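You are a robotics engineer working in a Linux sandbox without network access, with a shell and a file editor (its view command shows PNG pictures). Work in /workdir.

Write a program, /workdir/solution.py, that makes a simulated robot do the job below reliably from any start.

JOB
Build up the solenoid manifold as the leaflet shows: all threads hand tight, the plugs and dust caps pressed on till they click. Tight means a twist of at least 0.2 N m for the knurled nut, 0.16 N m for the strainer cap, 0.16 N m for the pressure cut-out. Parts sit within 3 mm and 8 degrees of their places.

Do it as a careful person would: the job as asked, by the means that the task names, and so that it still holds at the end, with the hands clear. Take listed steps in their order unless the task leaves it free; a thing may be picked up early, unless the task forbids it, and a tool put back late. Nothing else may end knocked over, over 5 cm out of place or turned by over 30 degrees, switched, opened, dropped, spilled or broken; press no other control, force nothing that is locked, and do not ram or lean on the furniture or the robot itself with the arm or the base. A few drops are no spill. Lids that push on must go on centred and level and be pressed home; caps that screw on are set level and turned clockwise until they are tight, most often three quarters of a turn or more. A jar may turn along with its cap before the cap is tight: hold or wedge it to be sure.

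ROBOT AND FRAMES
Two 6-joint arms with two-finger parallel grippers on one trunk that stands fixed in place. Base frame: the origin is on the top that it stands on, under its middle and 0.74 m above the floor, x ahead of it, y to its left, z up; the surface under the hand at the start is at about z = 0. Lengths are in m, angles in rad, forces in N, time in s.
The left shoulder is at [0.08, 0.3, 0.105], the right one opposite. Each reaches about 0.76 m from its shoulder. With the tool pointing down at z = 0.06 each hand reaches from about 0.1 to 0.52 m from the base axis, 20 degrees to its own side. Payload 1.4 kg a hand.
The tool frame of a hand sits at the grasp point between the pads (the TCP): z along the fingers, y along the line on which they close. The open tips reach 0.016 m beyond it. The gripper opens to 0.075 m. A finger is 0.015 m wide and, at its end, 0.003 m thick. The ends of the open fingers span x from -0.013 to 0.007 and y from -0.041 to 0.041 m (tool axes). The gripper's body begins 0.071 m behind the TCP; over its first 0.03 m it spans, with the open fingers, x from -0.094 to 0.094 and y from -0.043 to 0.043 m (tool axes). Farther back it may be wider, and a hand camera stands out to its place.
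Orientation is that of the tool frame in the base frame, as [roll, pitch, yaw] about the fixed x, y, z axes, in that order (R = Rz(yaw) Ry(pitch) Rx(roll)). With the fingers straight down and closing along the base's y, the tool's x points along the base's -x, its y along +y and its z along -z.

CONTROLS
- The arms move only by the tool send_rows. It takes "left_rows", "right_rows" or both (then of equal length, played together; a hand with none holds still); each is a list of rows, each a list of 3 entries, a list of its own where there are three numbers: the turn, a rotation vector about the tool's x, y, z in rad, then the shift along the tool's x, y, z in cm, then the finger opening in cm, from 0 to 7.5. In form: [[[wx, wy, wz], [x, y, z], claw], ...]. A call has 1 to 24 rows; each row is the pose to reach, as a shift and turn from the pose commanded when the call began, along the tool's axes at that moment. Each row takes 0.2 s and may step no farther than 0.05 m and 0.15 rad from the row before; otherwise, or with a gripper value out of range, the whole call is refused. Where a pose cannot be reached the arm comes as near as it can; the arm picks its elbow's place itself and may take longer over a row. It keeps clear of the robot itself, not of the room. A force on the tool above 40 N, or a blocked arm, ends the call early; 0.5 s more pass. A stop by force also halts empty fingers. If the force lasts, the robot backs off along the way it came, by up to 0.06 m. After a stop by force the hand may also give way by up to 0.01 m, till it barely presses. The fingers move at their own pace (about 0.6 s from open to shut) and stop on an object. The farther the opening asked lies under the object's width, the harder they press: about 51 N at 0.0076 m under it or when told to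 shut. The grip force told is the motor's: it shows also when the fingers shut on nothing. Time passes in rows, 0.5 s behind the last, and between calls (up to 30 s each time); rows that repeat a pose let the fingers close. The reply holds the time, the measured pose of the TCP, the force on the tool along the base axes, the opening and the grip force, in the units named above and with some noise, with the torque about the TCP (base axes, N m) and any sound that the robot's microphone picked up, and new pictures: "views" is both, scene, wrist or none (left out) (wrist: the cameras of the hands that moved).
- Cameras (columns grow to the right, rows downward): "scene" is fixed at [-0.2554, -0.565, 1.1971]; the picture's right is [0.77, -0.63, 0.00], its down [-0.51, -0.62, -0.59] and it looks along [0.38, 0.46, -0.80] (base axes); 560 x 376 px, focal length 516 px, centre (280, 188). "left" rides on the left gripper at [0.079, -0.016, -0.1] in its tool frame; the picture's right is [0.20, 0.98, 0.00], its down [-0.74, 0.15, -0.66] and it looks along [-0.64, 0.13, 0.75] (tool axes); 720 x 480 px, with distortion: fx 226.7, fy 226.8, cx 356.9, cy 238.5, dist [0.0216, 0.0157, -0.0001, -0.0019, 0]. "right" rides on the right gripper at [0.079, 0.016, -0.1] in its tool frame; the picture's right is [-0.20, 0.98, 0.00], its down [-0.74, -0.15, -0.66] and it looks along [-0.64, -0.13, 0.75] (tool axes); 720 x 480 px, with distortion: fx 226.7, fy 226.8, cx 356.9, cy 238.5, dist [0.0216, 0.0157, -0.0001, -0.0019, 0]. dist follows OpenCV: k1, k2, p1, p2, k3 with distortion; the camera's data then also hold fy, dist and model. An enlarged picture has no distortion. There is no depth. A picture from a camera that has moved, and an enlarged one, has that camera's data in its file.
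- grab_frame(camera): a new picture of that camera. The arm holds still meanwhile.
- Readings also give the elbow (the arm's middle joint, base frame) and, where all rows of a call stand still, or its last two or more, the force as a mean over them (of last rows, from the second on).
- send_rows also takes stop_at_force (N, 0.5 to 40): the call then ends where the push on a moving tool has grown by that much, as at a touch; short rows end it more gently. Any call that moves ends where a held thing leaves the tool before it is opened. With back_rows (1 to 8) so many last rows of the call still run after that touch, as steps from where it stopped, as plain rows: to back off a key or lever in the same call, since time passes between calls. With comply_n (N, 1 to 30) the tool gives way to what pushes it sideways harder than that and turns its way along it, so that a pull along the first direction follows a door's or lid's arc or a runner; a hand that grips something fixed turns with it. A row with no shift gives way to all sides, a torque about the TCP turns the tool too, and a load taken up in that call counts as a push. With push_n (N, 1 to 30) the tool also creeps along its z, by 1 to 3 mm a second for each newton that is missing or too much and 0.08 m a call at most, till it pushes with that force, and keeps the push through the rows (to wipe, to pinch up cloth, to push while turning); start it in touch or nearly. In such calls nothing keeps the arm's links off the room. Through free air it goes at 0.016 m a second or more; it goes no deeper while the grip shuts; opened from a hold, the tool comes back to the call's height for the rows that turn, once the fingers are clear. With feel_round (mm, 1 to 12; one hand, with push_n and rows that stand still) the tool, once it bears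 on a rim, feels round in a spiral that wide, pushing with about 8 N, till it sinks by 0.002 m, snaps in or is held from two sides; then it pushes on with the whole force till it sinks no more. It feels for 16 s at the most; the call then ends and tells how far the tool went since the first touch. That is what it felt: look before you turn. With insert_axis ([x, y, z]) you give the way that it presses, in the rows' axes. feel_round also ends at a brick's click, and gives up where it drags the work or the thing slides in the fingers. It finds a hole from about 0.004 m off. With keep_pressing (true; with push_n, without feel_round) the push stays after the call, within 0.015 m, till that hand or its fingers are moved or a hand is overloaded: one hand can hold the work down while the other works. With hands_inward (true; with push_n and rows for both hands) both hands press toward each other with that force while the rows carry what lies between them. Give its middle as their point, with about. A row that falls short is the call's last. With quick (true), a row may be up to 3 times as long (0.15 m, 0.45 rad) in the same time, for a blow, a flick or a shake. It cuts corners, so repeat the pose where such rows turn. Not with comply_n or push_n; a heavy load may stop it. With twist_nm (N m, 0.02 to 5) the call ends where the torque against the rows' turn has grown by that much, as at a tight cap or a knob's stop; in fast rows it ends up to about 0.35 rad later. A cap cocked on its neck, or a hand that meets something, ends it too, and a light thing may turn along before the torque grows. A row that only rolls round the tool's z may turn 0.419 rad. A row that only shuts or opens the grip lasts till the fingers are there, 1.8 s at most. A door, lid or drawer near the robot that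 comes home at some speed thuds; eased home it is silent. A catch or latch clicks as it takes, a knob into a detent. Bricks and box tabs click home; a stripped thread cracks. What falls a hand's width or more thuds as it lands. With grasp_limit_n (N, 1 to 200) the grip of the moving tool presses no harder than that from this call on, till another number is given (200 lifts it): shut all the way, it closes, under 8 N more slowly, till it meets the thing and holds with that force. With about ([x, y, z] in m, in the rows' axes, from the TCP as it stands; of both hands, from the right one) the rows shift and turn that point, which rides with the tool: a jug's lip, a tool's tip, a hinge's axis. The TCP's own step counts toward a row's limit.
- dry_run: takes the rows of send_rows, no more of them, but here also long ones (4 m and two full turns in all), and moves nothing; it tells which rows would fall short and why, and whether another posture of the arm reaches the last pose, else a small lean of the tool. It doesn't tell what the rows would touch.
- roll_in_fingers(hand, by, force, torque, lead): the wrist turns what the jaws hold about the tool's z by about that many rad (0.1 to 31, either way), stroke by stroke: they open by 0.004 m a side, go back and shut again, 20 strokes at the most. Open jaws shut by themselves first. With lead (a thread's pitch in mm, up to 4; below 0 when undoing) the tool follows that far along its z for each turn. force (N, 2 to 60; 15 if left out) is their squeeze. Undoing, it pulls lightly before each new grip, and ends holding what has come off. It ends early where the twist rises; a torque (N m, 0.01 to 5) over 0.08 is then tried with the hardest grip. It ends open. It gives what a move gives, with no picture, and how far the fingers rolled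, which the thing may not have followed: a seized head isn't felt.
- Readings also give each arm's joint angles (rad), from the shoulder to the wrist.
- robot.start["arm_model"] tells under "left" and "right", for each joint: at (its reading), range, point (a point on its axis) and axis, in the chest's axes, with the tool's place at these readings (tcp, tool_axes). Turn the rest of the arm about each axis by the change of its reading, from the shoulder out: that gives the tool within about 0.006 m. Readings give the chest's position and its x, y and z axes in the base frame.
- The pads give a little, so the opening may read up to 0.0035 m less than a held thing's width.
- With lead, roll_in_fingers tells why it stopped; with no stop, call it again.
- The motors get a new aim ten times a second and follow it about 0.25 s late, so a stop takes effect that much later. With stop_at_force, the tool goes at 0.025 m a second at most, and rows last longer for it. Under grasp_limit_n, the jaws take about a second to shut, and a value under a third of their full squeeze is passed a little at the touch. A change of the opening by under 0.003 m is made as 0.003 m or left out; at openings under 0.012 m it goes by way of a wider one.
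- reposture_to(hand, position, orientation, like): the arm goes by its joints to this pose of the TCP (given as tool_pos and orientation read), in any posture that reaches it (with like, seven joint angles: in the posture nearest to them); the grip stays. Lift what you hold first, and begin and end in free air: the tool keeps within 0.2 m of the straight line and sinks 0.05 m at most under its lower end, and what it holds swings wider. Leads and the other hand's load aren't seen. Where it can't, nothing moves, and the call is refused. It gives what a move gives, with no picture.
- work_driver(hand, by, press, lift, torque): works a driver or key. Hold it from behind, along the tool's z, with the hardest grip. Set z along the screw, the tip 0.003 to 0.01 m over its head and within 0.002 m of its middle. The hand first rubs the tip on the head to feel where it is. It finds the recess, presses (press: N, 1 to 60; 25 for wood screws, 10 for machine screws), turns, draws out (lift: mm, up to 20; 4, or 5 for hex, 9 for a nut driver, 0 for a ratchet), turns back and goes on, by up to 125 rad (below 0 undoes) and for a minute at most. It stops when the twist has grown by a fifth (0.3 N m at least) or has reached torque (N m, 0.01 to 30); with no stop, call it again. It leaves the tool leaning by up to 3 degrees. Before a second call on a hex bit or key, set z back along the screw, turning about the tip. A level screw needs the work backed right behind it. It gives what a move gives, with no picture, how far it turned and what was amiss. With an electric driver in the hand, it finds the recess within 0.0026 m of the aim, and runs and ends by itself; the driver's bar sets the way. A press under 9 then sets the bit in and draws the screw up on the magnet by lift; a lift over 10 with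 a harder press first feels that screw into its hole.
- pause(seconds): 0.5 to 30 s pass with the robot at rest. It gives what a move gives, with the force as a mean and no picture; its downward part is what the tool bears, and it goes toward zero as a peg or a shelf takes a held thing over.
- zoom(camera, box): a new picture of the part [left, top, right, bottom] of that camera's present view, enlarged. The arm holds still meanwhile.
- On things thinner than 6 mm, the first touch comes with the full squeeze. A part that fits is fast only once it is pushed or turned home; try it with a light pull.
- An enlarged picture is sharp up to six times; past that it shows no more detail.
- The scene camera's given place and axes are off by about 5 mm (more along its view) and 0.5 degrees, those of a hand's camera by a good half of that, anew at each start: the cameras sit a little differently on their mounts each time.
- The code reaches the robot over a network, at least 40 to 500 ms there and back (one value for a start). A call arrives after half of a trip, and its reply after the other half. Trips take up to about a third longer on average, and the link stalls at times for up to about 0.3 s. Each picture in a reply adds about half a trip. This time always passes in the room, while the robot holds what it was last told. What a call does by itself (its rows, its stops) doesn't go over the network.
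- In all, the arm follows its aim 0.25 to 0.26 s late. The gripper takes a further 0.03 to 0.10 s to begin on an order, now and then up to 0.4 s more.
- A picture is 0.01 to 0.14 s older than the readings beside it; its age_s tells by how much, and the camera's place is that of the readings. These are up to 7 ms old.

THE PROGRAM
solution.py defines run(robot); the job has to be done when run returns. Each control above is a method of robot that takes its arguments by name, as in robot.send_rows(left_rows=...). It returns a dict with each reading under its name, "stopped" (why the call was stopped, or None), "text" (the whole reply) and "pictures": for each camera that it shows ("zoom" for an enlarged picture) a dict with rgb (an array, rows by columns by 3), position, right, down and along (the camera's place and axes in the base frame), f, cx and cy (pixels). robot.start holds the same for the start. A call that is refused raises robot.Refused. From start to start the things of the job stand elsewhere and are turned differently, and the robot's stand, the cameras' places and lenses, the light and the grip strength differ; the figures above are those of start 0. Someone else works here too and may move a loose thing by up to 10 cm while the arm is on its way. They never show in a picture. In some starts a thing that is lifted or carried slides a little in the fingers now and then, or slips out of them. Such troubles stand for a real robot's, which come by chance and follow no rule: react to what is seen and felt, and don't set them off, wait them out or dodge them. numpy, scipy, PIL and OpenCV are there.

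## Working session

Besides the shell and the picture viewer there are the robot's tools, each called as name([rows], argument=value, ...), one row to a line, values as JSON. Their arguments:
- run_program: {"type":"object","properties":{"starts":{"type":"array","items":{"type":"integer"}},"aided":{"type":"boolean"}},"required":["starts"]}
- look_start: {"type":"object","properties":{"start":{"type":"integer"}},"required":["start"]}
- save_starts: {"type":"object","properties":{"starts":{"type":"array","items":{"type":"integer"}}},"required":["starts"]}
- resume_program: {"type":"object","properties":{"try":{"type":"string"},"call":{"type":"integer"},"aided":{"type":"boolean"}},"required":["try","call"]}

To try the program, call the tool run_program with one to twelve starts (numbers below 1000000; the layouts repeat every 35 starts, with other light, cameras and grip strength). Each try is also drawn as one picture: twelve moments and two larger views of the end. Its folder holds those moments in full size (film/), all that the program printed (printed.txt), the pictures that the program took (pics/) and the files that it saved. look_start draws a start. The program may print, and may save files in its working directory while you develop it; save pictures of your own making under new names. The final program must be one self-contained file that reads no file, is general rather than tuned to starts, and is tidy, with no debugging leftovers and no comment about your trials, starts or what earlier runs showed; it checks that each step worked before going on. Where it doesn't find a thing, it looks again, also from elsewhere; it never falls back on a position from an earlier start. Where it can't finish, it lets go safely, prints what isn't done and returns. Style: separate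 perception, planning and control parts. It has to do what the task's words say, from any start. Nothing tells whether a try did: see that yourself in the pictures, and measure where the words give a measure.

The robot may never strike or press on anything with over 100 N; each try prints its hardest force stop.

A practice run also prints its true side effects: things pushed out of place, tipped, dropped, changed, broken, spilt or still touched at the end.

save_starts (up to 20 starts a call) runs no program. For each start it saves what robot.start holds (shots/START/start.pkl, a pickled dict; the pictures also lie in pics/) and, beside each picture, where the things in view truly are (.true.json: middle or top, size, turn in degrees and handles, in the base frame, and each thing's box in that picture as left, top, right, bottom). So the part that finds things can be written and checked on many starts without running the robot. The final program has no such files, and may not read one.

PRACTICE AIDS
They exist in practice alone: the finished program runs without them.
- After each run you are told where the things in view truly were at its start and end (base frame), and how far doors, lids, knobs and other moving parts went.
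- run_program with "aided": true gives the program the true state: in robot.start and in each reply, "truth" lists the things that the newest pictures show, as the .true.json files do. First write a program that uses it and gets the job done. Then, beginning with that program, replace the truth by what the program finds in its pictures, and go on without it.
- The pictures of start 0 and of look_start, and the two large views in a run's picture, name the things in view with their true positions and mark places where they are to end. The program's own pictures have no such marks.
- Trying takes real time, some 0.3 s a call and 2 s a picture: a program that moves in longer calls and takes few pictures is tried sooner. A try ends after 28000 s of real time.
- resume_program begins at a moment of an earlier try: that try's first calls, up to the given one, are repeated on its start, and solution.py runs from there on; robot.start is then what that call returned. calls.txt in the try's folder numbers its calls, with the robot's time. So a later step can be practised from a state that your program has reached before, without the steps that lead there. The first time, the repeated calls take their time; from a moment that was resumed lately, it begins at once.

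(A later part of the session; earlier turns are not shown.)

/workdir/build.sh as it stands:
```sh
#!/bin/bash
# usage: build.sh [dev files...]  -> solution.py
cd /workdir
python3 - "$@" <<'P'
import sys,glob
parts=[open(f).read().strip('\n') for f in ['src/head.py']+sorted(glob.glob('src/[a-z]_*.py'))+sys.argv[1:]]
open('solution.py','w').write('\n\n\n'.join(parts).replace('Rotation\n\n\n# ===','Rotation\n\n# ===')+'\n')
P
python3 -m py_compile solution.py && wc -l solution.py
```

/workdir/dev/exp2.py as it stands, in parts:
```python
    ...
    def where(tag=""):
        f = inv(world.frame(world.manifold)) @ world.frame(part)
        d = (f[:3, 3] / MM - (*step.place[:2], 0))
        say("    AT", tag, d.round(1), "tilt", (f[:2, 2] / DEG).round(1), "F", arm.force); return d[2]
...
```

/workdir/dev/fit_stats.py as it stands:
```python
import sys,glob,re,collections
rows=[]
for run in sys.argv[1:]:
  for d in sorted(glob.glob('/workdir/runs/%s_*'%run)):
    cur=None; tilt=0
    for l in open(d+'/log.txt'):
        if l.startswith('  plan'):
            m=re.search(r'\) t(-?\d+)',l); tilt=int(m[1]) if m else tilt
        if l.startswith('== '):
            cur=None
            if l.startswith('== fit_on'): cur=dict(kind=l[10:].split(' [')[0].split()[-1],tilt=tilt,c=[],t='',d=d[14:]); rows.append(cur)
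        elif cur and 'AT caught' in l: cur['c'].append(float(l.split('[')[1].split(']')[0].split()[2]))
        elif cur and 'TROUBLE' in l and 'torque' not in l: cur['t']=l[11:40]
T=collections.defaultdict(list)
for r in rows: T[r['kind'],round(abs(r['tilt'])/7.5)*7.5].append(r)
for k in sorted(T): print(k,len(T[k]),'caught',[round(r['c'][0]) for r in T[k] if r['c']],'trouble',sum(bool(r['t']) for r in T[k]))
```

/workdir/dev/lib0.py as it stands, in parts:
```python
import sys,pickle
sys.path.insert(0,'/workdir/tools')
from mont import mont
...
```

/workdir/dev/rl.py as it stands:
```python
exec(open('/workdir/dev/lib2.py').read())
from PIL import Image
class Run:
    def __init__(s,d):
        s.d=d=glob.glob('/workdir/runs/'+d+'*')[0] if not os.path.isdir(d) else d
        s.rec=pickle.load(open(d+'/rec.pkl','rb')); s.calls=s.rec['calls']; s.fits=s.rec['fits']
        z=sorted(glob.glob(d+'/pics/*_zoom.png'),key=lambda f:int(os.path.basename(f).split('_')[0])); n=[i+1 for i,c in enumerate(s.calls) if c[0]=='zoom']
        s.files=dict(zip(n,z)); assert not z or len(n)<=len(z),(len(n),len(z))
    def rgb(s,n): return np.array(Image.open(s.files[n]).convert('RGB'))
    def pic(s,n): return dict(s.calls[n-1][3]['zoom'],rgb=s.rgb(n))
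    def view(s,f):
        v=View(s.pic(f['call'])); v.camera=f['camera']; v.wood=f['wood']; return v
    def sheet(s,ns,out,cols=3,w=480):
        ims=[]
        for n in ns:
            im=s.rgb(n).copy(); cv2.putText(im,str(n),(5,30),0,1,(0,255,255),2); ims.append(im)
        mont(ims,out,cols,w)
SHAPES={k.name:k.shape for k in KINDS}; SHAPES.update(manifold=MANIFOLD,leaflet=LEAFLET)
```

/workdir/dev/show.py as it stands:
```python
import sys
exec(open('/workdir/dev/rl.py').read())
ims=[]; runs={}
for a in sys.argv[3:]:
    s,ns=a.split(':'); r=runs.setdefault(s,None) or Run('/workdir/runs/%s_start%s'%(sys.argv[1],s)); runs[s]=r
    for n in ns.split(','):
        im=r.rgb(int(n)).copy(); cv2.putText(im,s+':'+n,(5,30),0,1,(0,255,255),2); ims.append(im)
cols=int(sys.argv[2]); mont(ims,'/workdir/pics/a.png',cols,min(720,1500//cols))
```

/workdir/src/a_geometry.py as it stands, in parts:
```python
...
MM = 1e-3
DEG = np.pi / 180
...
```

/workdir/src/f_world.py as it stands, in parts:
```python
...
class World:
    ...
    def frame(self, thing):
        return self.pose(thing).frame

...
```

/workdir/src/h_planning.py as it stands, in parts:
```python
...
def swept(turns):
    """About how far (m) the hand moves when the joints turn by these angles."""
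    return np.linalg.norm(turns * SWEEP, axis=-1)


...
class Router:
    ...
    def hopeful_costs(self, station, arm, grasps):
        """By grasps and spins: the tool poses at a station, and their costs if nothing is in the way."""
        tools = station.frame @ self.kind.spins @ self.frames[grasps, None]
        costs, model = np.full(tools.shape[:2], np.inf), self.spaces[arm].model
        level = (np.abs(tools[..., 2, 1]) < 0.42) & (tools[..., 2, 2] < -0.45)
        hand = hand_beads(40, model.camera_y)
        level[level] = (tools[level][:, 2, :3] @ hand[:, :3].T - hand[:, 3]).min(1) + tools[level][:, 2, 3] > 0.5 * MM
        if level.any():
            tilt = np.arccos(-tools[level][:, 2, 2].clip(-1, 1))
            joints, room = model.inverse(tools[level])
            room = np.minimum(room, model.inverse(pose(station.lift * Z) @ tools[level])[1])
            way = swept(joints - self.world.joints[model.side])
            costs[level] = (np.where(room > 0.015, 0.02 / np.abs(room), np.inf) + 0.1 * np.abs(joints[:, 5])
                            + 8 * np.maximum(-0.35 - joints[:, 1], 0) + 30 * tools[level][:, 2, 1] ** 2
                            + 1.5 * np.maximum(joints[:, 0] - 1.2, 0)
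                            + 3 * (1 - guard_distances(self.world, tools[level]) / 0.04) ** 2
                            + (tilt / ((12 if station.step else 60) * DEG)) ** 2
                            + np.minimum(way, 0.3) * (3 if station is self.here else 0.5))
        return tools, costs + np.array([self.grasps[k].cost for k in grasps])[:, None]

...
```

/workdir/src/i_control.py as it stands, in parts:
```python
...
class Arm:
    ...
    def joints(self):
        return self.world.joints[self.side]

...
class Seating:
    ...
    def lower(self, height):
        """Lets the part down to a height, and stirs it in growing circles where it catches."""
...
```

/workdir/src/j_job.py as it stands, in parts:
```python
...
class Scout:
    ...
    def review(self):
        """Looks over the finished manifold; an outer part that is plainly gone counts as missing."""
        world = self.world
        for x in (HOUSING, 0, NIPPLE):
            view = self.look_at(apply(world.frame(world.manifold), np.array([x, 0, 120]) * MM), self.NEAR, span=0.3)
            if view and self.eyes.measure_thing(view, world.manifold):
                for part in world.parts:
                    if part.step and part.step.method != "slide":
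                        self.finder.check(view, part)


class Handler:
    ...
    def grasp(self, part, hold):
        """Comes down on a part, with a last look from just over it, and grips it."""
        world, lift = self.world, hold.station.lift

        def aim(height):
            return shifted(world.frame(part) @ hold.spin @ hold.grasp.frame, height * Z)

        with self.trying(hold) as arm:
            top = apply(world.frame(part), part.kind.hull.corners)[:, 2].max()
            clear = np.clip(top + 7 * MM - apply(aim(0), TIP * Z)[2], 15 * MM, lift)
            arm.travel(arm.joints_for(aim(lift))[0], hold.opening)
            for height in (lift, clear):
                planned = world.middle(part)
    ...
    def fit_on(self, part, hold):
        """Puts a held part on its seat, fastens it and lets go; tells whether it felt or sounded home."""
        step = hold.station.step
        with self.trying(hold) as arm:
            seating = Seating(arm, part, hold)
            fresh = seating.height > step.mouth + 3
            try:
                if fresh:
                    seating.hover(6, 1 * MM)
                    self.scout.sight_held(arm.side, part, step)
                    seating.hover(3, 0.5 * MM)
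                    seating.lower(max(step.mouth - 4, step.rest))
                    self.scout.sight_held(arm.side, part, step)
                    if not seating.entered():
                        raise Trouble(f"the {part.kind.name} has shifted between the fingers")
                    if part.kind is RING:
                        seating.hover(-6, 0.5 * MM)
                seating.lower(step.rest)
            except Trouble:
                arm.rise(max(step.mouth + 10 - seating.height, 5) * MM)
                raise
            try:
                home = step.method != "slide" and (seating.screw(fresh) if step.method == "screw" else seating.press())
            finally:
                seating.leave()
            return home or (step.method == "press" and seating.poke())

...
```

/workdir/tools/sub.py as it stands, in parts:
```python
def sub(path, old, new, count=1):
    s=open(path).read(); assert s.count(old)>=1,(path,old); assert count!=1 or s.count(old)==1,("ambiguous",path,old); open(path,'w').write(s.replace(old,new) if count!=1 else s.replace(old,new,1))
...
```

```bash
cd /workdir && cat dev/seg.sh; dev/seg.sh 035 19 6 . 200 | head -120
```

```text
#!/bin/bash
# seg.sh run start step [pattern] [width]
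awk "/#### step $3 /{a=1} a{print} a&&/#### done/{exit}" /workdir/runs/$1_start$2/log.txt | grep -E "${4:-==|TROUBLE|plan}" | sed 's/ < do < build.*//; s/{.grasp_limit_n.: \([0-9]*\)}/G\1/; s/  */ /g' | cut -c1-${5:-150}
#### step 6 seal ring 128s
 plan seal ring cpu 1.2 l(0.284 0.301) t0 o9 c1.4 | l(0.360 0.321) t0 o4 c0.8
== inspect seal ring [283.6 300.7 4. ] 128s
[73 148s] send l 10 G50 gap 75.1 g 0.1 F [0.5, 1.1, 1.1] T [-0.02, 0.05, 0.03] 
 arrive [-3. -6. -8. 12. -4. 5.] cpu 0.0
[74] zoom left
 cand 74 [284. 301.] seal ring up [0. 0. 1.] m297 q0.78 cpu 0.2
 fit left seal ring q0.78 n202 s0.3 | -0.0 0.0 -0.1 -0.4 -0.2 0.1
 plan seal ring cpu 0.6 l(0.282 0.300) t0 o9 c1.0 | l(0.360 0.321) t0 o4 c0.8
== grasp seal ring [281.7 300. 4. ] 148s
[75 152s] send l 4 G50 gap 42.9 g 0.1 F [1.2, -0.1, 2.1] T [0.03, 0.07, 0.02] 
 arrive [-2. -7. -5. 4. -0. -1.] cpu 0.0
[76] zoom left
 fit left seal ring q0.73 n234 s0.4 | -0.5 0.2 -0.4 -0.2 -0.1 0.0
[77 154s] send l 6 gap 40.0 g 0.0 F [0.5, 0.2, 0.3] T [0.02, 0.03, 0.02] 
 miss 0.2 0.6 1.3 0.1 -0.2 0.1
[78] zoom left
 fit left seal ring q0.71 n227 s0.2 | 0.3 0.2 0.0 -0.1 -0.0 0.1
[79 156s] send l 3 gap 40.0 g 0.0 F [-1.3, -0.5, 0.8] T [0.01, -0.01, 0.03] 
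 miss -0.8 -0.3 -1.4 0.1 0.2 0.1
[80 158s] send l 4 gap 40.0 g 0.1 F [-0.7, 0.4, 1.4] T [0.0, 0.05, -0.01] 
 miss 1.3 0.1 1.8 0.0 0.1 0.0
[81 160s] send l 4 gap 40.0 g 0.0 F [0.8, 0.0, 0.5] T [0.02, 0.04, -0.03] 
 miss -0.8 -0.5 -0.3 -0.3 0.0 -0.2
[82 161s] send l 3 gap 40.0 g 0.1 F [0.6, 0.5, 0.5] T [-0.01, 0.08, 0.0] 
 miss -0.8 -0.5 -0.3 -0.3 0.0 -0.2
[83 163s] send l 3 gap 40.0 g 0.3 F [0.8, 0.2, 1.5] T [-0.04, -0.05, -0.03] 
 miss -0.7 -0.7 -0.4 0.0 -0.0 0.0
[84 165s] send l 1 {'grasp_limit_n': 1.5} gap 21.8 g 3.2 F [0.7, -1.0, 0.9] T [-0.02, 0.08, 0.0] 
[85 167s] send l 6 gap 21.8 g 2.8 F [-1.7, -0.4, -1.0] T [-0.01, -0.06, -0.01] 
 miss 0.7 0.3 -1.4 0.3 0.1 0.2
[86 168s] send l 1 {'grasp_limit_n': 1.5} gap 21.8 g 3.5 F [-0.5, 0.4, -1.1] T [-0.01, -0.04, -0.04] 
 plan seal ring cpu 0.2 l(0.360 0.321) t0 o4 c0.8
== carry seal ring [281.4 301. 47.6] 168s
[87 173s] send l 16 gap 0.0 g 45.6 F [0.7, 0.6, 1.5] T [-0.04, 0.03, -0.05] stopped in row 16 (left hand): the held thing left the tool; the commanded pose is now the 
!! TROUBLE stopped in row 16 (left hand): the held thing left the tool; the commanded pose is now the measured < send < travel < carry < bring < do < _subset < run < <module> < _run_code < _run_module
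[88 174s] send l 1 {'grasp_limit_n': 1.5} gap 0.0 g 45.4 F [0.1, -0.1, 0.0] T [0.03, 0.01, 0.01] 
== search {} ['seal ring']
[89 177s] send l 7 G50 gap 75.1 g 0.1 F [1.2, -0.1, 1.5] T [-0.02, 0.11, 0.02] 
 arrive [10. 4. -5. 11. 7. 8.] cpu 0.0
[90] zoom left
[91] zoom left
 cand 91 [330. 198.] seal ring up [0. 0. 1.] m39 q0.00 cpu 0.1
[92 182s] send l 14 gap 75.1 g 0.1 F [0.5, -1.7, -1.7] T [0.01, 0.0, -0.04] 
 arrive [ -5. -5. 4. -13. -16. -6.] cpu 0.0
[93] zoom scene
[94] zoom scene
[95] zoom scene
[96] zoom scene
[97] zoom scene
[98] zoom scene
[99] zoom scene
[100] zoom scene
[101] zoom scene
[102] zoom scene
 cand 102 [429. 747.] mesh strainer up [0. 0. 1.] m114 q0.21 cpu 1.3
[103] zoom scene
 cand 103 [360. 636.] coil plug up [ 0. 0. -1.] m267 q0.40 LEAN cpu 3.6
[104] zoom scene
 cand 104 [321. 165.] seal ring up [0. 0. 1.] m46 q0.00 cpu 0.1
[105] zoom scene
 cand 105 [390. 699.] mesh strainer up [0. 0. 1.] m95 q0.31 cpu 1.3
[106] zoom scene
 cand 106 [360. 381.] seal ring up [1. 0. 0.] m35 q0.00 cpu 0.2
[107] zoom scene
 cand 107 [312. 99.] seal ring up [0. 0. 1.] m5 q0.00 cpu 0.1
[108 200s] send l 6 G50 gap 75.1 g 0.1 F [0.1, 1.2, -0.5] T [0.02, 0.01, -0.01] 
 arrive [-12. 7. -3. -9. 1. -8.] cpu 0.0
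[109] zoom left
[110] zoom left
 cand 110 [123. 357.] seal ring up [-1. 0. 0.] m254 q0.74 cpu 0.7
[111] zoom left
 cand 111 [345. 321.] knurled nut up [1. 0. 0.] m74 q-0.68 cpu 1.8
[112] zoom left
 cand 112 [330. 249.] knurled nut up [0. 0. 1.] m66 q0.02 cpu 3.2
 fit left seal ring q0.97 n178 s2.3 | 0.0 0.0 2.6 1.0 0.4 0.1
== searched; missing []
 plan seal ring cpu 1.0 l(0.122 0.362) t30 o3 c11.6
== inspect seal ring [120.6 354.1 11.8] 200s
[113 213s] send l 11 G50 gap 75.1 g 0.0 F [0.0, 0.3, 0.2] T [0.01, 0.04, -0.04] 
 arrive [-5. -8. 2. -6. 5. -2.] cpu 0.0
[114] zoom left
 cand 114 [121. 354.] seal ring up [-1. 0. 0.] m193 q0.68 cpu 0.4
 fit left seal ring q0.96 n185 s1.0 | 0.0 0.1 2.5 -0.7 -0.3 -0.0
 plan seal ring cpu 1.7 l(0.118 0.365) t22 o3 c14.3 | l(0.190 0.158) t22 o9 c1.0 | l(0.191 0.159) t-52 o9 c1.9 | l(0.350 0.329) t37 o4 c11.1
== grasp seal ring [120. 356.9 11.8] 213s
[115 217s] send l 5 G50 gap 29.2 g 0.2 F [0.6, 0.9, 0.4] T [0.0, 0.0, 0.02] left hand out of reach, approached as far as the arm can: row 1 (row 1: the arm would meet the robot's body; short by 0.004 
!! TROUBLE the arm fell short < send < travel < grasp < bring < do < _subset < run < <module> < _run_code < _run_module_as_main
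 plan seal ring cpu 1.9 l(0.118 0.365) t22 o3 c14.2 | l(0.190 0.158) t22 o9 c1.0 | l(0.191 0.159) t-52 o9 c1.9 | l(0.350 0.329) t37 o4 c11.1
== inspect seal ring [120. 356.9 11.8] 217s
[116 220s] send l 2 G50 gap 74.7 g 0.0 F [-1.3, -2.3, 0.0] T [0.0, -0.01, 0.06] 
 arrive [-6. -5. 5. -7. -6. 7.] cpu 0.0
[117] zoom left
 cand 117 [120. 357.] seal ring up [-1. 0. 0.] m199 q0.69 cpu 0.4
 fit left seal ring q0.94 n177 s0.3 | 0.0 0.0 1.1 -0.3 -0.1 0.1
 plan seal ring cpu 1.6 l(0.118 0.366) t22 o3 c13.6 | l(0.190 0.158) t22 o9 c1.0 | l(0.191 0.159) t-52 o9 c1.9 | l(0.350 0.329) t37 o4 c11.1
== grasp seal ring [120.1 357.6 11.8] 220s
[118 225s] send l 5 G50 gap 35.2 g 0.1 F [0.1, -1.4, -0.7] T [0.07, 0.03, 0.0] left hand out of reach, approached as far as the arm can: row 2 (row 2: the arm would meet the robot's body; short by 0.0
!! TROUBLE the arm fell short < send < travel < grasp < bring < do < _subset < run < <module> < _run_code < _run_module_as_main
 plan seal ring cpu 0.7 l(0.121 0.367) t17 o9 c9.9
== inspect seal ring [120.1 357.6 11.8] 225s
[119 227s] send l 2 G50 gap 75.1 g 0.0 F [-1.0, -2.0, -0.9] T [0.03, 0.0, 0.07] 
 arrive [-10. -15. 12. -9. -4. -3.] cpu 0.0
[120] zoom left
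 cand 120 [120. 358.] seal ring up [-1. 0. 0.] m201 q0.67 cpu 0.4
 fit left seal ring q0.93 n187 s0.1 | -0.0 -0.0 0.7 -0.2 -0.1 -0.0
 plan seal ring cpu 1.8 l(0.121 0.367) t26 o3 c15.8 | l(0.190 0.158) t22 o9 c1.0 | l(0.191 0.159) t-52 o9 c1.9 | l(0.350 0.329) t37 o4 c11.1
== grasp seal ring [120.1 358. 11.8] 227s
[121 232s] send l 6 G50 gap 29.2 g 0.0 F [-0.3, -2.9, -0.6] T [0.08, 0.04, 0.03] left hand out of reach, approached as far as the arm can: row 3 (row 3: the arm would meet the robot's body; short by 0
!! TROUBLE the arm fell short < send < travel < grasp < bring < do < _subset < run < <module> < _run_code < _run_module_as_main
 plan seal ring cpu 1.8 l(0.121 0.367) t26 o3 c15.7 | l(0.190 0.158) t22 o9 c1.0 | l(0.191 0.159) t-52 o9 c1.9 | l(0.350 0.329) t37 o4 c11.1
== inspect seal ring [120.1 358. 11.8] 232s
[122 235s] send l 3 G50 gap 74.7 g 0.1 F [0.8, -1.2, -0.6] T [0.0, 0.03, 0.02] 
 arrive [ 7. -11. 8. -5. 9. 9.] cpu 0.0
[123] zoom left
 cand 123 [120. 358.] seal ring up [-1. 0. 0.] m189 q0.68 cpu 0.4
 fit left seal ring q0.95 n184 s0.2 | -0.0 -0.0 0.7 -0.2 -0.1 -0.0
 plan seal ring cpu 1.8 l(0.121 0.368) t26 o3 c15.7 | l(0.190 0.158) t22 o9 c1.0 | l(0.191 0.159) t-52 o9 c1.9 | l(0.350 0.329) t37 o4 c11.1
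== grasp seal ring [119.8 358.6 11.8] 235s
[124 240s] send l 6 G50 gap 28.9 g 0.1 F [0.3, 1.2, 1.4] T [-0.05, 0.05, 0.0] left hand out of reach, approached as far as the arm can: row 3 (row 3: the arm would meet the robot's body; short by 0.00
```

```bash
cd /workdir && python3 dev/fit_stats.py 035 | tail -30 | cut -c1-200; ls runs/035_start19 | head; python3 dev/show.py 035 2 19:110,114; grep -n "TROUBLE\|==" runs/035_start40/log.txt | cut -c1-150 | tail -50
```

```text
('ring', 0.0) 14 caught [85] trouble 3
('ring', 7.5) 7 caught [92, 91] trouble 3
('ring', 15.0) 3 caught [] trouble 0
('ring', 22.5) 2 caught [] trouble 0
('ring', 30.0) 1 caught [] trouble 1
calls.txt
film
film.png
log.txt
pics
printed.txt
rec.pkl
solution.py
195:== grasp seal ring [342.7 492.    4. ] 118s
215:== carry seal ring [340.8 491.8  41.2] 132s
223:== fit_on seal ring [355.8 324.6 118.6] 134s
224:!! TROUBLE a pose is out of reach < joints_for < follow < glide < settle < hover < fit_on < do < _subset < run < <module> < _run_code < _run_modul
229:== carry seal ring [355.8 324.8 123.1] 137s
237:== fit_on seal ring [357.4 324.9 120.8] 138s
238:!! TROUBLE a pose is out of reach < joints_for < follow < glide < settle < hover < fit_on < do < _subset < run < <module> < _run_code < _run_modul
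241:== clear seal ring [356.9 325.  122.2] 140s
244:== carry seal ring [357.  325.  122.2] 141s
249:== set_down seal ring [228.1 339.4  48.8] 145s
258:== inspect seal ring [228. 339.   4.] 153s
265:== grasp seal ring [228.7 338.    4. ] 154s
285:== carry seal ring [228.3 337.4  45.4] 167s
293:== fit_on seal ring [355.5 324.  119.9] 171s
326:== looks_seated seal ring [356.3 323.9  52.1] 190s
334:== inspect seal ring [508.9 470.1   4. ] 190s
341:== grasp seal ring [500.1 474.1   4.1] 195s
365:== carry seal ring [499.8 473.3  47. ] 211s
376:== carry seal ring [350.5 253.2 115.7] 216s
384:== fit_on seal ring [344.1 253.3 118.4] 217s
416:!! TROUBLE stopped in row 5 (left hand): the held thing left the tool; the commanded pose is now the measured o < send < follow < glide < lower < 
421:== carry seal ring [345.7 253.2 116.4] 240s
430:!! TROUBLE the seal ring is not to be seen in the hand < carry < bring < do < _subset < run < <module> < _run_code < _run_module_as_main
431:== clear seal ring [345.5 252.9 116.5] 241s
434:== carry seal ring [345.5 252.9 116.5] 244s
440:== set_down seal ring [230.  337.4  51.5] 248s
449:== inspect seal ring [228. 339.   4.] 256s
454:!! TROUBLE the seal ring is not where it was < inspect < bring < do < _subset < run < <module> < _run_code < _run_module_as_main
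455:== search {} ['seal ring']
472:== searched; missing []
474:== inspect seal ring [263.8 362.9   4. ] 260s
481:== grasp seal ring [262.1 362.6   4. ] 278s
500:!! TROUBLE stopped in row 6 (left hand): the held thing left the tool; the commanded pose is now the measured o < send < follow < glide < rise < b
501:== clear seal ring [262.3 360.4  46.3] 295s
503:== search {} ['seal ring']
516:== searched; missing []
518:== inspect seal ring [260.7 361.4   4. ] 297s
525:== grasp seal ring [260.2 360.8   4. ] 304s
549:== carry seal ring [255.3 358.3  45.6] 320s
554:== set_down seal ring [228.1 359.4  50.6] 323s
563:== inspect seal ring [228. 360.   4.] 330s
570:== grasp seal ring [228.4 359.7   4. ] 332s
590:== carry seal ring [227.1 358.8  46.4] 344s
598:== fit_on seal ring [346.1 252.6 119.9] 348s
631:== looks_seated seal ring [346.1 252.6  52.1] 368s
639:== inspect seal ring [326.1 585.6   4. ] 368s
646:== grasp seal ring [326.3 584.6   4. ] 377s
667:== carry seal ring [326.6 582.9  41.7] 391s
675:== fit_on seal ring [337.3 181.2 118.3] 395s
705:== looks_seated seal ring [336.3 181.3  52.1] 411s
```

View /workdir/pics/a.png

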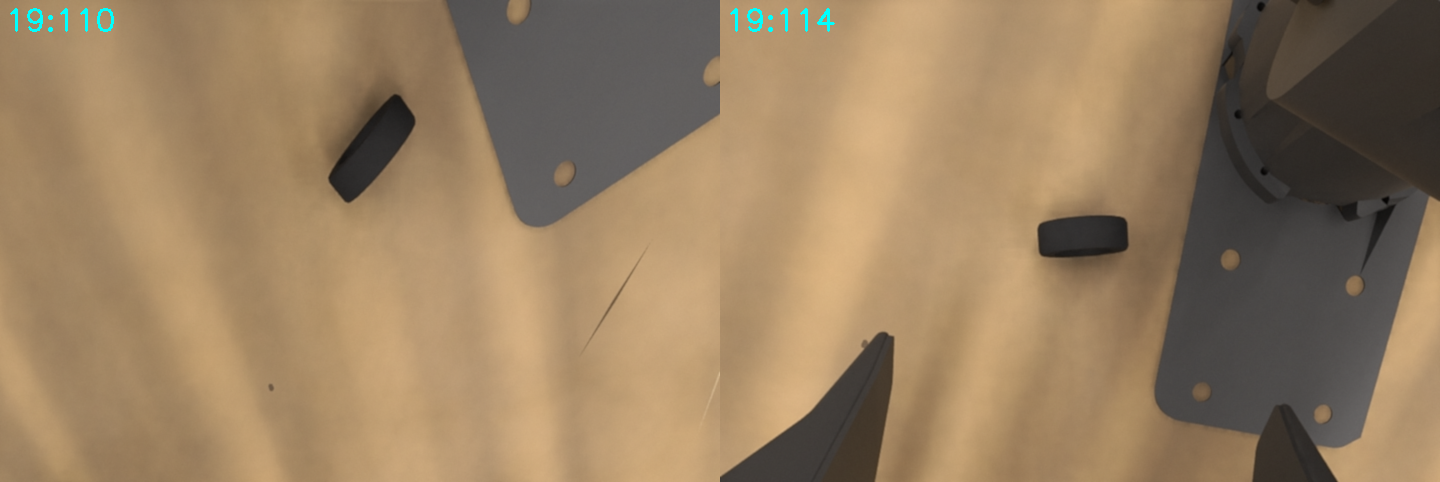

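```bash
cd /workdir && sed -n '384,450p' runs/035_start40/log.txt | sed 's/ < do <.*//; s/  */ /g' | cut -c1-190
```

```text
== fit_on seal ring [344.1 253.3 118.4] 217s
[164 220s] send l 4 gap 21.8 g 3.9 F [-0.3, 0.9, 0.8] T [0.02, 0.04, 0.03] 
 miss -0.3 0.7 2.0 0.2 -0.1 0.1
[165 221s] send l 3 gap 21.8 g 3.2 F [0.6, 0.6, 1.1] T [0.05, 0.01, 0.0] 
 miss 0.0 0.0 -0.8 -0.1 -0.1 0.1
 AT hover [ 0. 0. 110.7] tilt [-0.1 -0.1] turn -0.00
[166] zoom left
 fit left manifold q0.62 n1106 s1.5 | -0.2 0.2 0.1 -0.0 0.0 0.1
 fit left seal ring q0.74 n143 s2.9 | 1.0 0.1 -1.4 -0.1 0.0 -0.2
[167 223s] send l 3 gap 21.8 g 2.6 F [3.1, 0.8, 0.9] T [-0.02, 0.04, 0.01] 
 miss -0.1 0.1 -0.8 -0.0 0.1 -0.1
 AT hover [ -0.1 -0.1 107.7] tilt [-0. 0.1] turn 0.00
[168 225s] send l 7 gap 22.2 g 3.2 F [1.4, -0.6, 2.9] T [0.04, 0.03, -0.01] 
 miss -0.6 -0.1 2.8 -0.0 0.2 -0.0
 AT lower [ 0.2 -0.7 100.8] tilt [-0.1 0.2] turn 0.00
[169] zoom left
 fit left manifold q0.61 n1097 s0.9 | -0.4 -0.2 0.0 -0.0 0.0 0.0
 fit left seal ring q0.70 n135 s2.4 | -0.1 -0.1 0.1 -0.4 -1.3 0.1
[170 226s] send l 3 gap 21.8 g 3.8 F [-1.3, 0.8, 1.6] T [0.01, -0.01, -0.03] 
 miss -0.6 0.0 1.4 -0.1 -0.3 -0.0
[171 228s] send l 3 gap 21.8 g 3.8 F [-1.5, 1.0, 0.7] T [-0.07, 0.0, 0.01] 
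 miss -0.6 -0.2 1.4 -0.1 -0.3 -0.1
[172 229s] send l 3 gap 21.8 g 3.6 F [-1.2, 0.1, 2.3] T [0.03, -0.03, -0.03] 
 miss -0.3 0.5 0.7 0.2 0.2 0.1
[173 230s] send l 3 gap 21.8 g 3.8 F [-1.6, 0.5, 2.3] T [0.02, 0.01, -0.07] 
 miss -0.4 0.1 0.6 0.2 0.2 0.2
 AT hover [ -0.1 -0.5 100.1] tilt [0.2 0.2] turn -0.00
[174 233s] send l 9 gap 23.3 g 4.8 F [0.2, 0.2, 1.7] T [0.01, -0.06, 0.02] 
 miss 2.2 -0.1 -0.3 0.3 -0.3 -0.0
[175 235s] send l 7 gap 22.9 g 2.3 F [0.8, 0.5, 4.5] T [0.07, -0.11, 0.01] 
 miss 3.3 -0.1 3.9 0.1 -0.8 -0.0
[176 237s] send l 7 gap 21.8 g 6.3 F [2.2, -0.8, -0.2] T [-0.02, 0.06, -0.04] stopped in row 5 (left hand): the held thing left the tool; the commanded pose is now the 
!! TROUBLE stopped in row 5 (left hand): the held thing left the tool; the commanded pose is now the measured o < send < follow < glide < lower < _early < fit_on
[177 239s] send l 7 gap 21.8 g 5.8 F [-1.6, 1.2, -1.0] T [0.01, -0.03, 0.0] 
 miss -0.6 1.1 -3.0 0.1 0.4 0.1
[178 240s] send l 1 {'grasp_limit_n': 1.5} gap 21.8 g 6.2 F [0.0, -0.6, -1.7] T [0.01, 0.01, 0.01] 
 plan seal ring cpu 0.1 l(0.342 0.253) t-11 o4 c1.5
== carry seal ring [345.7 253.2 116.4] 240s
[179 241s] send l 2 gap 21.8 g 6.4 F [-1.1, 0.0, -0.6] T [0.0, -0.02, 0.03] 
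 arrive [-1. 8. 3. -1. 2. -2.] cpu 0.0
[180] zoom left
 fit left manifold q0.70 n1649 s1.5 | 0.5 0.3 -0.2 0.0 -0.1 0.1
[181] zoom left
 fit left manifold q0.61 n1152 s1.6 | -0.1 0.3 -0.0 -0.0 0.0 0.0
 fit left seal ring q0.06 n141 s0.0 | 0.1 -0.0 -0.1 -0.0 -0.0 0.0
 fit left seal ring q0.10 n137 s4.3 | 7.4 -1.0 5.2 -1.1 -8.3 -0.0
!! TROUBLE the seal ring is not to be seen in the hand < carry < bring
== clear seal ring [345.5 252.9 116.5] 241s
[182 244s] send l 1 {'grasp_limit_n': 1.5} gap 21.8 g 6.2 F [-0.7, -0.6, -0.5] T [0.01, -0.03, -0.02] 
 plan seal ring cpu 1.0 l(0.226 0.335) t-11 o9 c0.4
== carry seal ring [345.5 252.9 116.5] 244s
[183 248s] send l 12 gap 21.8 g 7.0 F [1.7, -0.4, 0.7] T [0.01, 0.04, -0.01] 
 arrive [ 1. -2. -9. 4. -11. -5.] cpu 0.1
[184] zoom left
 fit left seal ring q0.09 n141 s4.4 | 3.6 6.4 4.9 9.7 -5.7 0.2
 fit left seal ring q0.09 n141 s4.4 | 3.6 6.4 4.9 9.7 -5.7 0.2
== set_down seal ring [230. 337.4 51.5] 248s
[185 251s] send l 9 gap 21.8 g 6.0 F [0.4, -0.8, 1.1] T [-0.07, 0.05, 0.01] 
 miss 0.4 -0.8 1.9 -0.3 -0.4 0.2
[186 253s] send l 7 gap 21.8 g 6.1 F [0.4, -0.8, 1.2] T [-0.05, 0.02, 0.04] 
 miss 0.8 0.4 0.6 -0.1 -0.1 0.2
[187 254s] send l 1 gap 41.1 g 0.0 F [0.5, -0.1, 0.6] T [-0.03, 0.03, -0.01] 
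[188 256s] send l 6 gap 41.1 g 0.1 F [0.2, -0.8, -1.8] T [0.0, -0.03, -0.03] 
 miss -0.8 0.2 -3.9 -0.1 0.4 0.0
 plan seal ring cpu 0.4 l(0.227 0.337) t-7 o9 c1.1 | l(0.344 0.252) t-7 o4 c1.2
== inspect seal ring [228. 339. 4.] 256s
[189 258s] send l 5 {'grasp_limit_n': 50} gap 74.7 g 0.1 F [-1.6, -3.3, -1.4] T [0.04, -0.01, 0.03] 
```

```bash
cd /workdir && cat dev/subset.py dev/drops.py; cat dev/mk.py | head -90
```

```text
def _subset(self):
    self.scout.prepare()
    for k in (5, 6, 7):
        self.do(STEPS[k])
Job.build = _subset
Job.finish = lambda self: None
_lower, _n = Seating.lower, collections.Counter()
def _early(self, height):
    """the first fitting of each ring lets go high up"""
    if height == self.step.rest:
        _n[self.step.place] += 1
        if _n[self.step.place] == 1 and self.step.place[0] != 0:
            self.arm.glide(shifted(self.tool(87), self.arm.tool[:3, 0] * 1.8 * MM), 0.003); return
    _lower(self, height)
Seating.lower = _early
_RS = np.random.default_rng(5); _DROPPED = set(); _armed = []
_send, _carry = Arm.send, Handler.carry
def _dropping_send(self, commands, **options):
    if not _armed or len(commands) < 6: return _send(self, commands, **options)
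    _armed.clear(); k = min(int(_RS.integers(1, 7)), len(commands) - 4)
    _send(self, commands[:k]); self.opening = min(self.gap + 12 * MM, WIDEST); _send(self, commands[k:k + 3])
    say("## DROPPED", self.world.held(self.side).kind.name, (self.tool[:3, 3] / MM).round())
    raise Trouble("dropped")
def _dropping_carry(self, part, hold):
    if part not in _DROPPED:
        _DROPPED.add(part)
        if int(self.world.middle(part)[0] * 1e6) % 10 < 6: _armed.append(1)
    try: return _carry(self, part, hold)
    finally: _armed.clear()
Arm.send, Handler.carry = _dropping_send, _dropping_carry
exec(open('/workdir/dev/rl.py').read())
KB={k.name:k for k in KINDS}
def world_from(R,snap):
    w=World(R.rec['start'])
    w.joints.update(snap.get('all_joints') or snap['joints']); w.gaps.update(snap['gaps'])
    for k,v in snap['values'].items(): w.belief.values[k]=v.copy()
    w.belief.covariance*=0.003
    tiny=spread_of(1*MM,0.5*DEG)
    for name,parent,f in snap['things']:
        t=w.manifold if name=='manifold' else w.leaflet if name=='leaflet' else next(p for p in w.missing() if p.kind.name==name)
        w.put(t,parent,inv(w.origin(parent).frame)@f,tiny)
        if parent in SIDES: t.grasp=t.kind.grasps[0]
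        if parent=='manifold' and t.kind:
            t.step=min((s for s in STEPS if s.kind is t.kind),key=lambda s:np.linalg.norm(w.seat(s,s.seat)[:3,3]-f[:3,3]))
    return w
def view_from(R,snap,w=None):
    w=w or world_from(R,snap); v=R.view(snap); v.name=snap['name']
    v.robot=[b for side in SIDES for b in w.arm_bodies(side) if side!=v.name or b.shape not in (HAND,LIMB_SHAPES[4])]
    if v.name in SIDES: v.robot.append(Body(PALM,w.origin(v.name).frame))
    return w,v
def snap_at(R,call): return next(s for s in R.rec['snaps'] if s['call']==call)
def hold_s(h): return "%s(%.3f %.3f) t%d o%.0f c%.1f" % (h.side[0], *h.tool[:2, 3], np.arccos(-h.tool[2, 2].clip(-1, 1)) / DEG * np.sign(h.tool[2, 0]), (h.opening - h.grasp.width) * 500, h.cost) + (" s%.1f" % h.stroke if h.stroke else "")
PAL={WOOD:(200,165,110),DARK:(30,30,30),SLATE:(80,80,90),LIGHT:(215,215,215),STEEL:(150,150,150),BRASS:(190,150,40),COPPER:(200,110,60),RED:(200,30,30),GREEN:(30,130,60),BLUE:(40,60,200),ANY:(120,60,140)}
def draw(bodies,centre,span=0.25,n=360,eye=None):
    """a ray-cast picture of bodies, from above unless an eye is given"""
    centre=np.asarray(centre,float); eye=centre+np.array([-1e-3,0,1.5]) if eye is None else np.asarray(eye,float)
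    a=unit(centre-eye); r=unit(np.cross(a,Z)); d=np.cross(a,r); g=np.linspace(-span/2,span/2,n)
    rays=unit((centre+g[None,:,None]*r+g[:,None,None]*d-eye).reshape(-1,3)); dep=np.full(len(rays),np.inf); im=np.full((len(rays),3),235.)*(1,0.9,0.75)
    for b in bodies:
        F=inv(b.frame); e=apply(F,eye); rr=rays@F[:3,:3].T
        for s in b.shape.solids:
            k,t,f=s.hit(e,rr); m=t<dep[k]; k,t,f=k[m],t[m],f[m]; dep[k]=t
            im[k]=np.array(PAL[s.colour])*(0.65+0.35*np.abs((s.normals[f]@b.frame[:3,:3].T)@unit(np.array([-.4,.3,.8]))))[:,None]
    im=im.reshape(n,n,3); D=np.minimum(dep,9).reshape(n,n); edge=(np.abs(np.diff(D,axis=0,prepend=D[:1]))>0.004)|(np.abs(np.diff(D,axis=1,prepend=D[:,:1]))>0.004); im[edge]*=0.4
    return im.astype(np.uint8)
def stage_world(d,stage='inspected'):
    R=Run(d); return world_from(R,pickle.load(open(R.d+'/stages.pkl','rb'))[stage])
def why(w,p,step=None,top=6):
    """for the hopeful holds at the part's place (or seat): what is nearest"""
    r=Router(w,p)
    if step: r.add([seat_station(w,step)])
    st=r.stations[-1]; rows=[]
    names={id(MANIFOLD):'manifold',id(HOLDER):'holder',id(LEAFLET_HULL):'leaflet',id(MAST):'mast',id(PEDESTAL):'pedestal',id(FOOT_PLATE):'foot',**{id(k.hull):k.name for k in KINDS}}
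    for arm in range(2):
        sp=r.spaces[arm]; tools,costs=r.hopeful_costs(st,arm,np.arange(len(r.grasps)))
        for g,s in np.argwhere(np.isfinite(costs)):
            J=sp.model.inverse(np.array([shifted(tools[g,s],h*Z) for h in np.linspace(0,st.lift,5)]))[0]; op=r.grasps[g].width+6*MM
            ab,ap=sp.distances(J,op,False,0.012); rows.append((min(ap.min(),0.02),arm,g,s,ab.min(),J,op,tools[g,s]))
    rows.sort(key=lambda x:-x[0]); print(p.kind.name,(w.middle(p)/MM).round(),'hopeful',len(rows))
    for ap,arm,g,s,ab,J,op,t in rows[:top]:
        sp=r.spaces[arm]; O=sp.obstacles; res=[]
        for b in [None]+O:
            sp.obstacles=[b] if b else []; d=sp.distances(J,op,False,0.012)[1]; res.append((d.min(),names.get(id(b.shape),'arm') if b else 'self',int(d.argmin())))
        sp.obstacles=O; best=min(res,key=lambda x:x[0]+(x[1]!='self')*1e-6)
        print('  ',SIDES[arm][0],'w%.0f'%(r.grasps[g].width/MM),'tilt %.0f'%(np.arccos(-t[2,2])/DEG*np.sign(t[2,0])),'J',J[0].round(2),'apart %.1f above %.1f'%(ap/MM,ab/MM),best[1:])
    return rows
def part_at(w,p): return w.loose(np.r_[p,0]*MM)[0]
```

```bash
cd /workdir && dev/seg.sh 035 14 6 | head -70; sed -n '215,241p' runs/035_start40/log.txt | sed 's/ < do <.*//; s/  */ /g' | cut -c1-190
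```

```text
 plan seal ring cpu 0.4 l(0.242 0.284) t0 o9 c1.4 | l(0.319 0.035) t0 o4 c1.1
== inspect seal ring [241.6 284.4 4. ] 105s
 plan seal ring cpu 0.2 l(0.243 0.283) t0 o9 c0.7 | l(0.319 0.035) t0 o4 c1.1
== grasp seal ring [242.5 283.2 4. ] 122s
 plan seal ring cpu 0.1 l(0.318 0.035) t0 o4 c1.1
== carry seal ring [243.7 284.4 46.9] 139s
 plan seal ring cpu 0.1 l(0.319 0.036) t4 o4 c1.0
== carry seal ring [315. 35.6 115.7] 148s
== fit_on seal ring [317.9 34.8 117.7] 149s
== looks_seated seal ring [318.7 35.4 52.1] 166s
 plan seal ring cpu 0.3 l(0.319 0.035) t0 o4 c1.0
== grasp seal ring [318.7 35.6 91.3] 166s
!! TROUBLE a pose is out of reach < joints_for < grasp < bring < do < _subset < run < <module> < _run_code < _run_module_as_main
 plan seal ring cpu 0.4 l(0.319 0.035) t0 o4 c1.0
== grasp seal ring [318.7 35.6 91.3] 166s
!! TROUBLE a pose is out of reach < joints_for < grasp < bring < do < _subset < run < <module> < _run_code < _run_module_as_main
 plan seal ring cpu 0.4 l(0.319 0.035) t0 o4 c1.1
== grasp seal ring [318.7 35.6 91.3] 166s
!! TROUBLE a pose is out of reach < joints_for < grasp < bring < do < _subset < run < <module> < _run_code < _run_module_as_main
 plan seal ring cpu 0.5 l(0.319 0.035) t0 o4 c1.1
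== grasp seal ring [318.7 35.6 91.3] 166s
!! TROUBLE a pose is out of reach < joints_for < grasp < bring < do < _subset < run < <module> < _run_code < _run_module_as_main
 plan seal ring cpu 0.4 l(0.319 0.035) t0 o4 c1.2
== grasp seal ring [318.7 35.6 91.3] 166s
!! TROUBLE a pose is out of reach < joints_for < grasp < bring < do < _subset < run < <module> < _run_code < _run_module_as_main
 plan seal ring cpu 0.4 l(0.319 0.035) t0 o4 c1.2
== grasp seal ring [318.7 35.6 91.3] 166s
!! TROUBLE a pose is out of reach < joints_for < grasp < bring < do < _subset < run < <module> < _run_code < _run_module_as_main
 plan seal ring cpu 0.4 l(0.317 0.036) t-7 o4 c1.2
== grasp seal ring [318.7 35.6 91.3] 166s
!! TROUBLE a pose is out of reach < joints_for < grasp < bring < do < _subset < run < <module> < _run_code < _run_module_as_main
 plan seal ring cpu 0.4 l(0.317 0.036) t-7 o4 c1.2
== grasp seal ring [318.7 35.6 91.3] 166s
!! TROUBLE a pose is out of reach < joints_for < grasp < bring < do < _subset < run < <module> < _run_code < _run_module_as_main
 plan seal ring cpu 0.4 l(0.319 0.035) t0 o4 c1.2
== grasp seal ring [318.7 35.6 91.3] 166s
!! TROUBLE a pose is out of reach < joints_for < grasp < bring < do < _subset < run < <module> < _run_code < _run_module_as_main
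 plan seal ring cpu 0.4 l(0.319 0.035) t0 o4 c1.2
== grasp seal ring [318.7 35.6 91.3] 166s
!! TROUBLE a pose is out of reach < joints_for < grasp < bring < do < _subset < run < <module> < _run_code < _run_module_as_main
 plan seal ring cpu 0.4 r(0.317 0.036) t7 o4 c1.5
== grasp seal ring [318.7 35.6 91.3] 166s
 plan seal ring cpu 0.0 r(0.316 0.036) t7 o4 c1.4
== carry seal ring [318.7 35.5 138.7] 207s
== fit_on seal ring [318.6 35.4 120.6] 208s
== looks_seated seal ring [318.8 35.3 52.1] 240s
== carry seal ring [340.8 491.8 41.2] 132s
[98 134s] send l 10 gap 22.6 g 1.9 F [-3.0, 0.1, -1.8] T [-0.05, -0.04, -0.06] 
 arrive [-2. -5. 3. 0. -0. 1.] cpu 0.2
[99] zoom left
 fit left manifold q0.71 n1647 s0.2 | -0.2 0.0 0.4 -0.0 0.1 -0.1
[100] zoom left
 fit left manifold q0.69 n1261 s0.7 | -0.2 0.2 0.3 0.1 0.1 0.0
 fit left seal ring q0.77 n150 s7.0 | 2.4 -0.0 -3.3 -0.4 -2.2 -0.1
== fit_on seal ring [355.8 324.6 118.6] 134s
!! TROUBLE a pose is out of reach < joints_for < follow < glide < settle < hover < fit_on
[101 136s] send l 2 gap 22.6 g 1.7 F [0.8, 0.5, -0.4] T [0.04, 0.02, 0.01] 
 miss 0.1 0.2 -0.4 -0.1 0.0 0.1
[102 137s] send l 1 {'grasp_limit_n': 1.5} gap 22.6 g 2.3 F [-1.5, 0.0, 0.1] T [-0.02, -0.01, -0.02] 
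 plan seal ring cpu 0.2 l(0.356 0.324) t0 o4 c2.5
== carry seal ring [355.8 324.8 123.1] 137s
[103 138s] send l 2 gap 22.6 g 2.1 F [-0.3, 0.3, 0.0] T [-0.01, 0.04, 0.0] 
 arrive [-4. -7. -2. 1. -2. 1.] cpu 0.0
[104] zoom left
 fit left manifold q0.71 n1663 s0.8 | 0.4 0.0 0.0 -0.0 -0.0 0.0
[105] zoom left
 fit left manifold q0.66 n1248 s0.8 | 0.1 0.2 0.2 0.0 0.0 -0.0
 fit left seal ring q0.79 n144 s3.1 | 1.6 0.1 -2.1 -0.0 -0.4 -0.1
== fit_on seal ring [357.4 324.9 120.8] 138s
!! TROUBLE a pose is out of reach < joints_for < follow < glide < settle < hover < fit_on
[106 140s] send l 2 gap 22.6 g 2.0 F [-1.6, -0.5, -1.9] T [0.0, -0.02, 0.0] 
 miss -0.4 0.1 -1.8 0.0 0.1 0.0
== clear seal ring [356.9 325. 122.2] 140s
```

```bash
cd /workdir && cat > /tmp/e1.py <<'EOF'
import sys; sys.path.insert(0,'/workdir/tools')
from sub import *
sub('src/h_planning.py','''            way = swept(joints - self.world.joints[model.side])
            costs[level] = (np.where(room > 0.015, 0.02 / np.abs(room), np.inf) + 0.1 * np.abs(joints[:, 5])''','''            way = swept(joints - self.world.joints[model.side])
            cramped, slanted = (0.045, 12 * DEG) if station.step else (0.02, 60 * DEG)
            costs[level] = (np.where(room > 0.015, cramped / np.abs(room), np.inf) + 0.1 * np.abs(joints[:, 5])''')
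sub('src/h_planning.py','''                            + 1.5 * np.maximum(joints[:, 0] - 1.2, 0)
''','''                            + 1.5 * np.maximum(joints[:, 0] - 1.2, 0) + (tilt / slanted) ** 2
''')
sub('src/h_planning.py','''                            + (tilt / ((12 if station.step else 60) * DEG)) ** 2
''','')
sub('src/j_job.py','''        world, lift = self.world, hold.station.lift

''','''        world = self.world
        lift = max(hold.station.frame[2, 3] + hold.station.lift - world.frame(part)[2, 3], 15 * MM)

''')
sub('src/j_job.py','''                seating.lower(step.rest)
''','''                with contextlib.suppress(Stopped if step.method == "slide" else ()):
                    seating.lower(step.rest)
''')
EOF
python3 /tmp/e1.py && ./build.sh dev/logging_layer.py && cat dev/rl.py | head -40; cat src/c_kinematics.py; grep -n "out of reach" runs/035_start19/log.txt | head -3 | cut -c1-400; grep -n "row" runs/035_start19/calls.txt | sed -n '60,62p' | cut -c1-300
```

```text
2670 solution.py
exec(open('/workdir/dev/lib2.py').read())
from PIL import Image
class Run:
    def __init__(s,d):
        s.d=d=glob.glob('/workdir/runs/'+d+'*')[0] if not os.path.isdir(d) else d
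        s.rec=pickle.load(open(d+'/rec.pkl','rb')); s.calls=s.rec['calls']; s.fits=s.rec['fits']
        z=sorted(glob.glob(d+'/pics/*_zoom.png'),key=lambda f:int(os.path.basename(f).split('_')[0])); n=[i+1 for i,c in enumerate(s.calls) if c[0]=='zoom']
        s.files=dict(zip(n,z)); assert not z or len(n)<=len(z),(len(n),len(z))
    def rgb(s,n): return np.array(Image.open(s.files[n]).convert('RGB'))
    def pic(s,n): return dict(s.calls[n-1][3]['zoom'],rgb=s.rgb(n))
    def view(s,f):
        v=View(s.pic(f['call'])); v.camera=f['camera']; v.wood=f['wood']; return v
    def sheet(s,ns,out,cols=3,w=480):
        ims=[]
        for n in ns:
            im=s.rgb(n).copy(); cv2.putText(im,str(n),(5,30),0,1,(0,255,255),2); ims.append(im)
        mont(ims,out,cols,w)
SHAPES={k.name:k.shape for k in KINDS}; SHAPES.update(manifold=MANIFOLD,leaflet=LEAFLET)
# =====================================================================================================================
# Kinematics
# =====================================================================================================================

REAL_JOINTS = [0, 1, 3, 4, 5, 6]
UPRIGHT = np.array([0, 0, 0, 0, np.pi / 2, 0])


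class Chain:
    """One arm's joints: a turntable, three parallel pitch joints, a yaw joint and a roll joint."""

    def __init__(self, model, chest):
        self.limits = np.array(model["range"])[REAL_JOINTS]
        self.at = np.array(model["at"])[REAL_JOINTS]
        self.points = np.array(model["point"])[REAL_JOINTS] + chest
        self.axes = unit(np.array(model["axis"])[REAL_JOINTS])
        self.tool = pose(model["tcp"] + chest, Rotation.from_matrix(np.transpose(model["tool_axes"])).as_matrix())
        links = self.links(UPRIGHT[None])[0]
        self.points = np.array([apply(link, point) for link, point in zip(links, self.points)])
        self.axes = np.round([link[:3, :3] @ axis for link, axis in zip(links, self.axes)])
        self.tool = pose((links[5] @ self.tool)[:3, 3])
        self.at, self.base = UPRIGHT, self.points[0, :2]
        self.wrist = np.array([self.points[5, 0], self.base[1], self.points[4, 2]])

    def links(self, joints):
        """For each row of joint angles, how each of the six links has moved from the model's posture."""
        moved, result = np.eye(4), []
        for point, axis, angle in zip(self.points, self.axes, (joints - self.at).T):
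            cross = np.cross(np.eye(3), axis)
            step = np.tile(np.eye(4), (len(joints), 1, 1))
            step[:, :3, :3] += np.sin(angle)[:, None, None] * cross + (1 - np.cos(angle))[:, None, None] * (cross @ cross)
            step[:, :3, 3] = point - step[:, :3, :3] @ point
            moved = moved @ step
            result.append(moved)
        return np.stack(result, 1)

    def forward(self, joints):
        tools = self.links(np.atleast_2d(joints))[:, 5] @ self.tool
        return tools if np.ndim(joints) == 2 else tools[0]

    def lines(self, joints):
        """A point on each joint's axis, the axes, and the tool's pose."""
        links = self.links(joints[None])[0]
        points = np.einsum("kij,kj->ki", links[:, :3, :3], self.points) + links[:, :3, 3]
        return points, np.einsum("kij,kj->ki", links[:, :3, :3], self.axes), links[5] @ self.tool

    def jacobian(self, joints):
        points, axes, tool = self.lines(joints)
        return np.r_[np.cross(axes, tool[:3, 3] - points).T, axes.T]

    def inverse(self, tools):
        """The elbow-up joint angles for each tool pose, and the least room (rad) that they leave to any limit."""
        tools = np.reshape(tools, (-1, 4, 4))
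        turn = tools[:, :3, :3]
        wrist = tools[:, :3, 3] + turn @ (self.wrist - self.tool[:3, 3]) - np.r_[self.base, 0]
        bearing = np.arctan2(wrist[:, 1], wrist[:, 0])
        local = Rotation.from_rotvec(-bearing[:, None] * Z).as_matrix() @ turn
        pitch = np.arctan2(local[:, 0, 2], local[:, 2, 2])
        pitch = (pitch + np.pi / 2) % (2 * np.pi) - np.pi / 2
        yaw, roll = -np.arcsin(np.clip(local[:, 1, 2], -1, 1)), np.arctan2(local[:, 1, 0], local[:, 1, 1])
        flat = self.points[:, 2] + 1j * (self.points[:, 0] - self.base[0])
        upper, fore, hand = flat[2] - flat[1], flat[3] - flat[2], self.wrist[2] - flat[3].real
        span = wrist[:, 2] + 1j * np.hypot(wrist[:, 0], wrist[:, 1]) - hand * np.exp(1j * pitch) - flat[1]
        cosine = (abs(span) ** 2 - abs(upper) ** 2 - abs(fore) ** 2) / (2 * abs(upper) * abs(fore))
        bend = np.arccos(np.clip(cosine, -1, 1))
        elbow = bend - np.angle(fore / upper)
        shoulder = np.angle(span / (upper + fore * np.exp(1j * elbow)))
        joints = UPRIGHT + np.c_[bearing, shoulder, elbow, pitch - shoulder - elbow, yaw, roll] * self.axes.sum(1)
        return joints, np.minimum(self.room(joints), np.where(cosine < 1, bend - 0.35, -1))

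    def room(self, joints):
        return np.minimum(joints - self.limits[:, 0], self.limits[:, 1] - joints).min(-1)

    def joints_at(self, tool):
        return self.inverse(tool)[0][0]


def tool_reading(reply, side):
    return pose(reply[side + "_tool_pos"], Rotation.from_euler("xyz", reply[side + "_orientation"]).as_matrix())
245:[115 217s] send l 5 {'grasp_limit_n': 50} gap 29.2 g 0.2 F [0.6, 0.9, 0.4] T [0.0, 0.0, 0.02]  left hand out of reach, approached as far as the arm can: row 1 (row 1: the arm would meet the robot's body; short by 0.004 m and 0.035 rad)
256:[118 225s] send l 5 {'grasp_limit_n': 50} gap 35.2 g 0.1 F [0.1, -1.4, -0.7] T [0.07, 0.03, 0.0]  left hand out of reach, approached as far as the arm can: row 2 (row 2: the arm would meet the robot's body; short by 0.01 m and 0.07 rad)
267:[121 232s] send l 6 {'grasp_limit_n': 50} gap 29.2 g 0.0 F [-0.3, -2.9, -0.6] T [0.08, 0.04, 0.03]  left hand out of reach, approached as far as the arm can: row 3 (row 3: the arm would meet the robot's body; short by 0.009 m and 0.087 rad)
160:160 324.3 s send_rows
161:161 333.4 s send_rows
162:162 345.8 s send_rows
```

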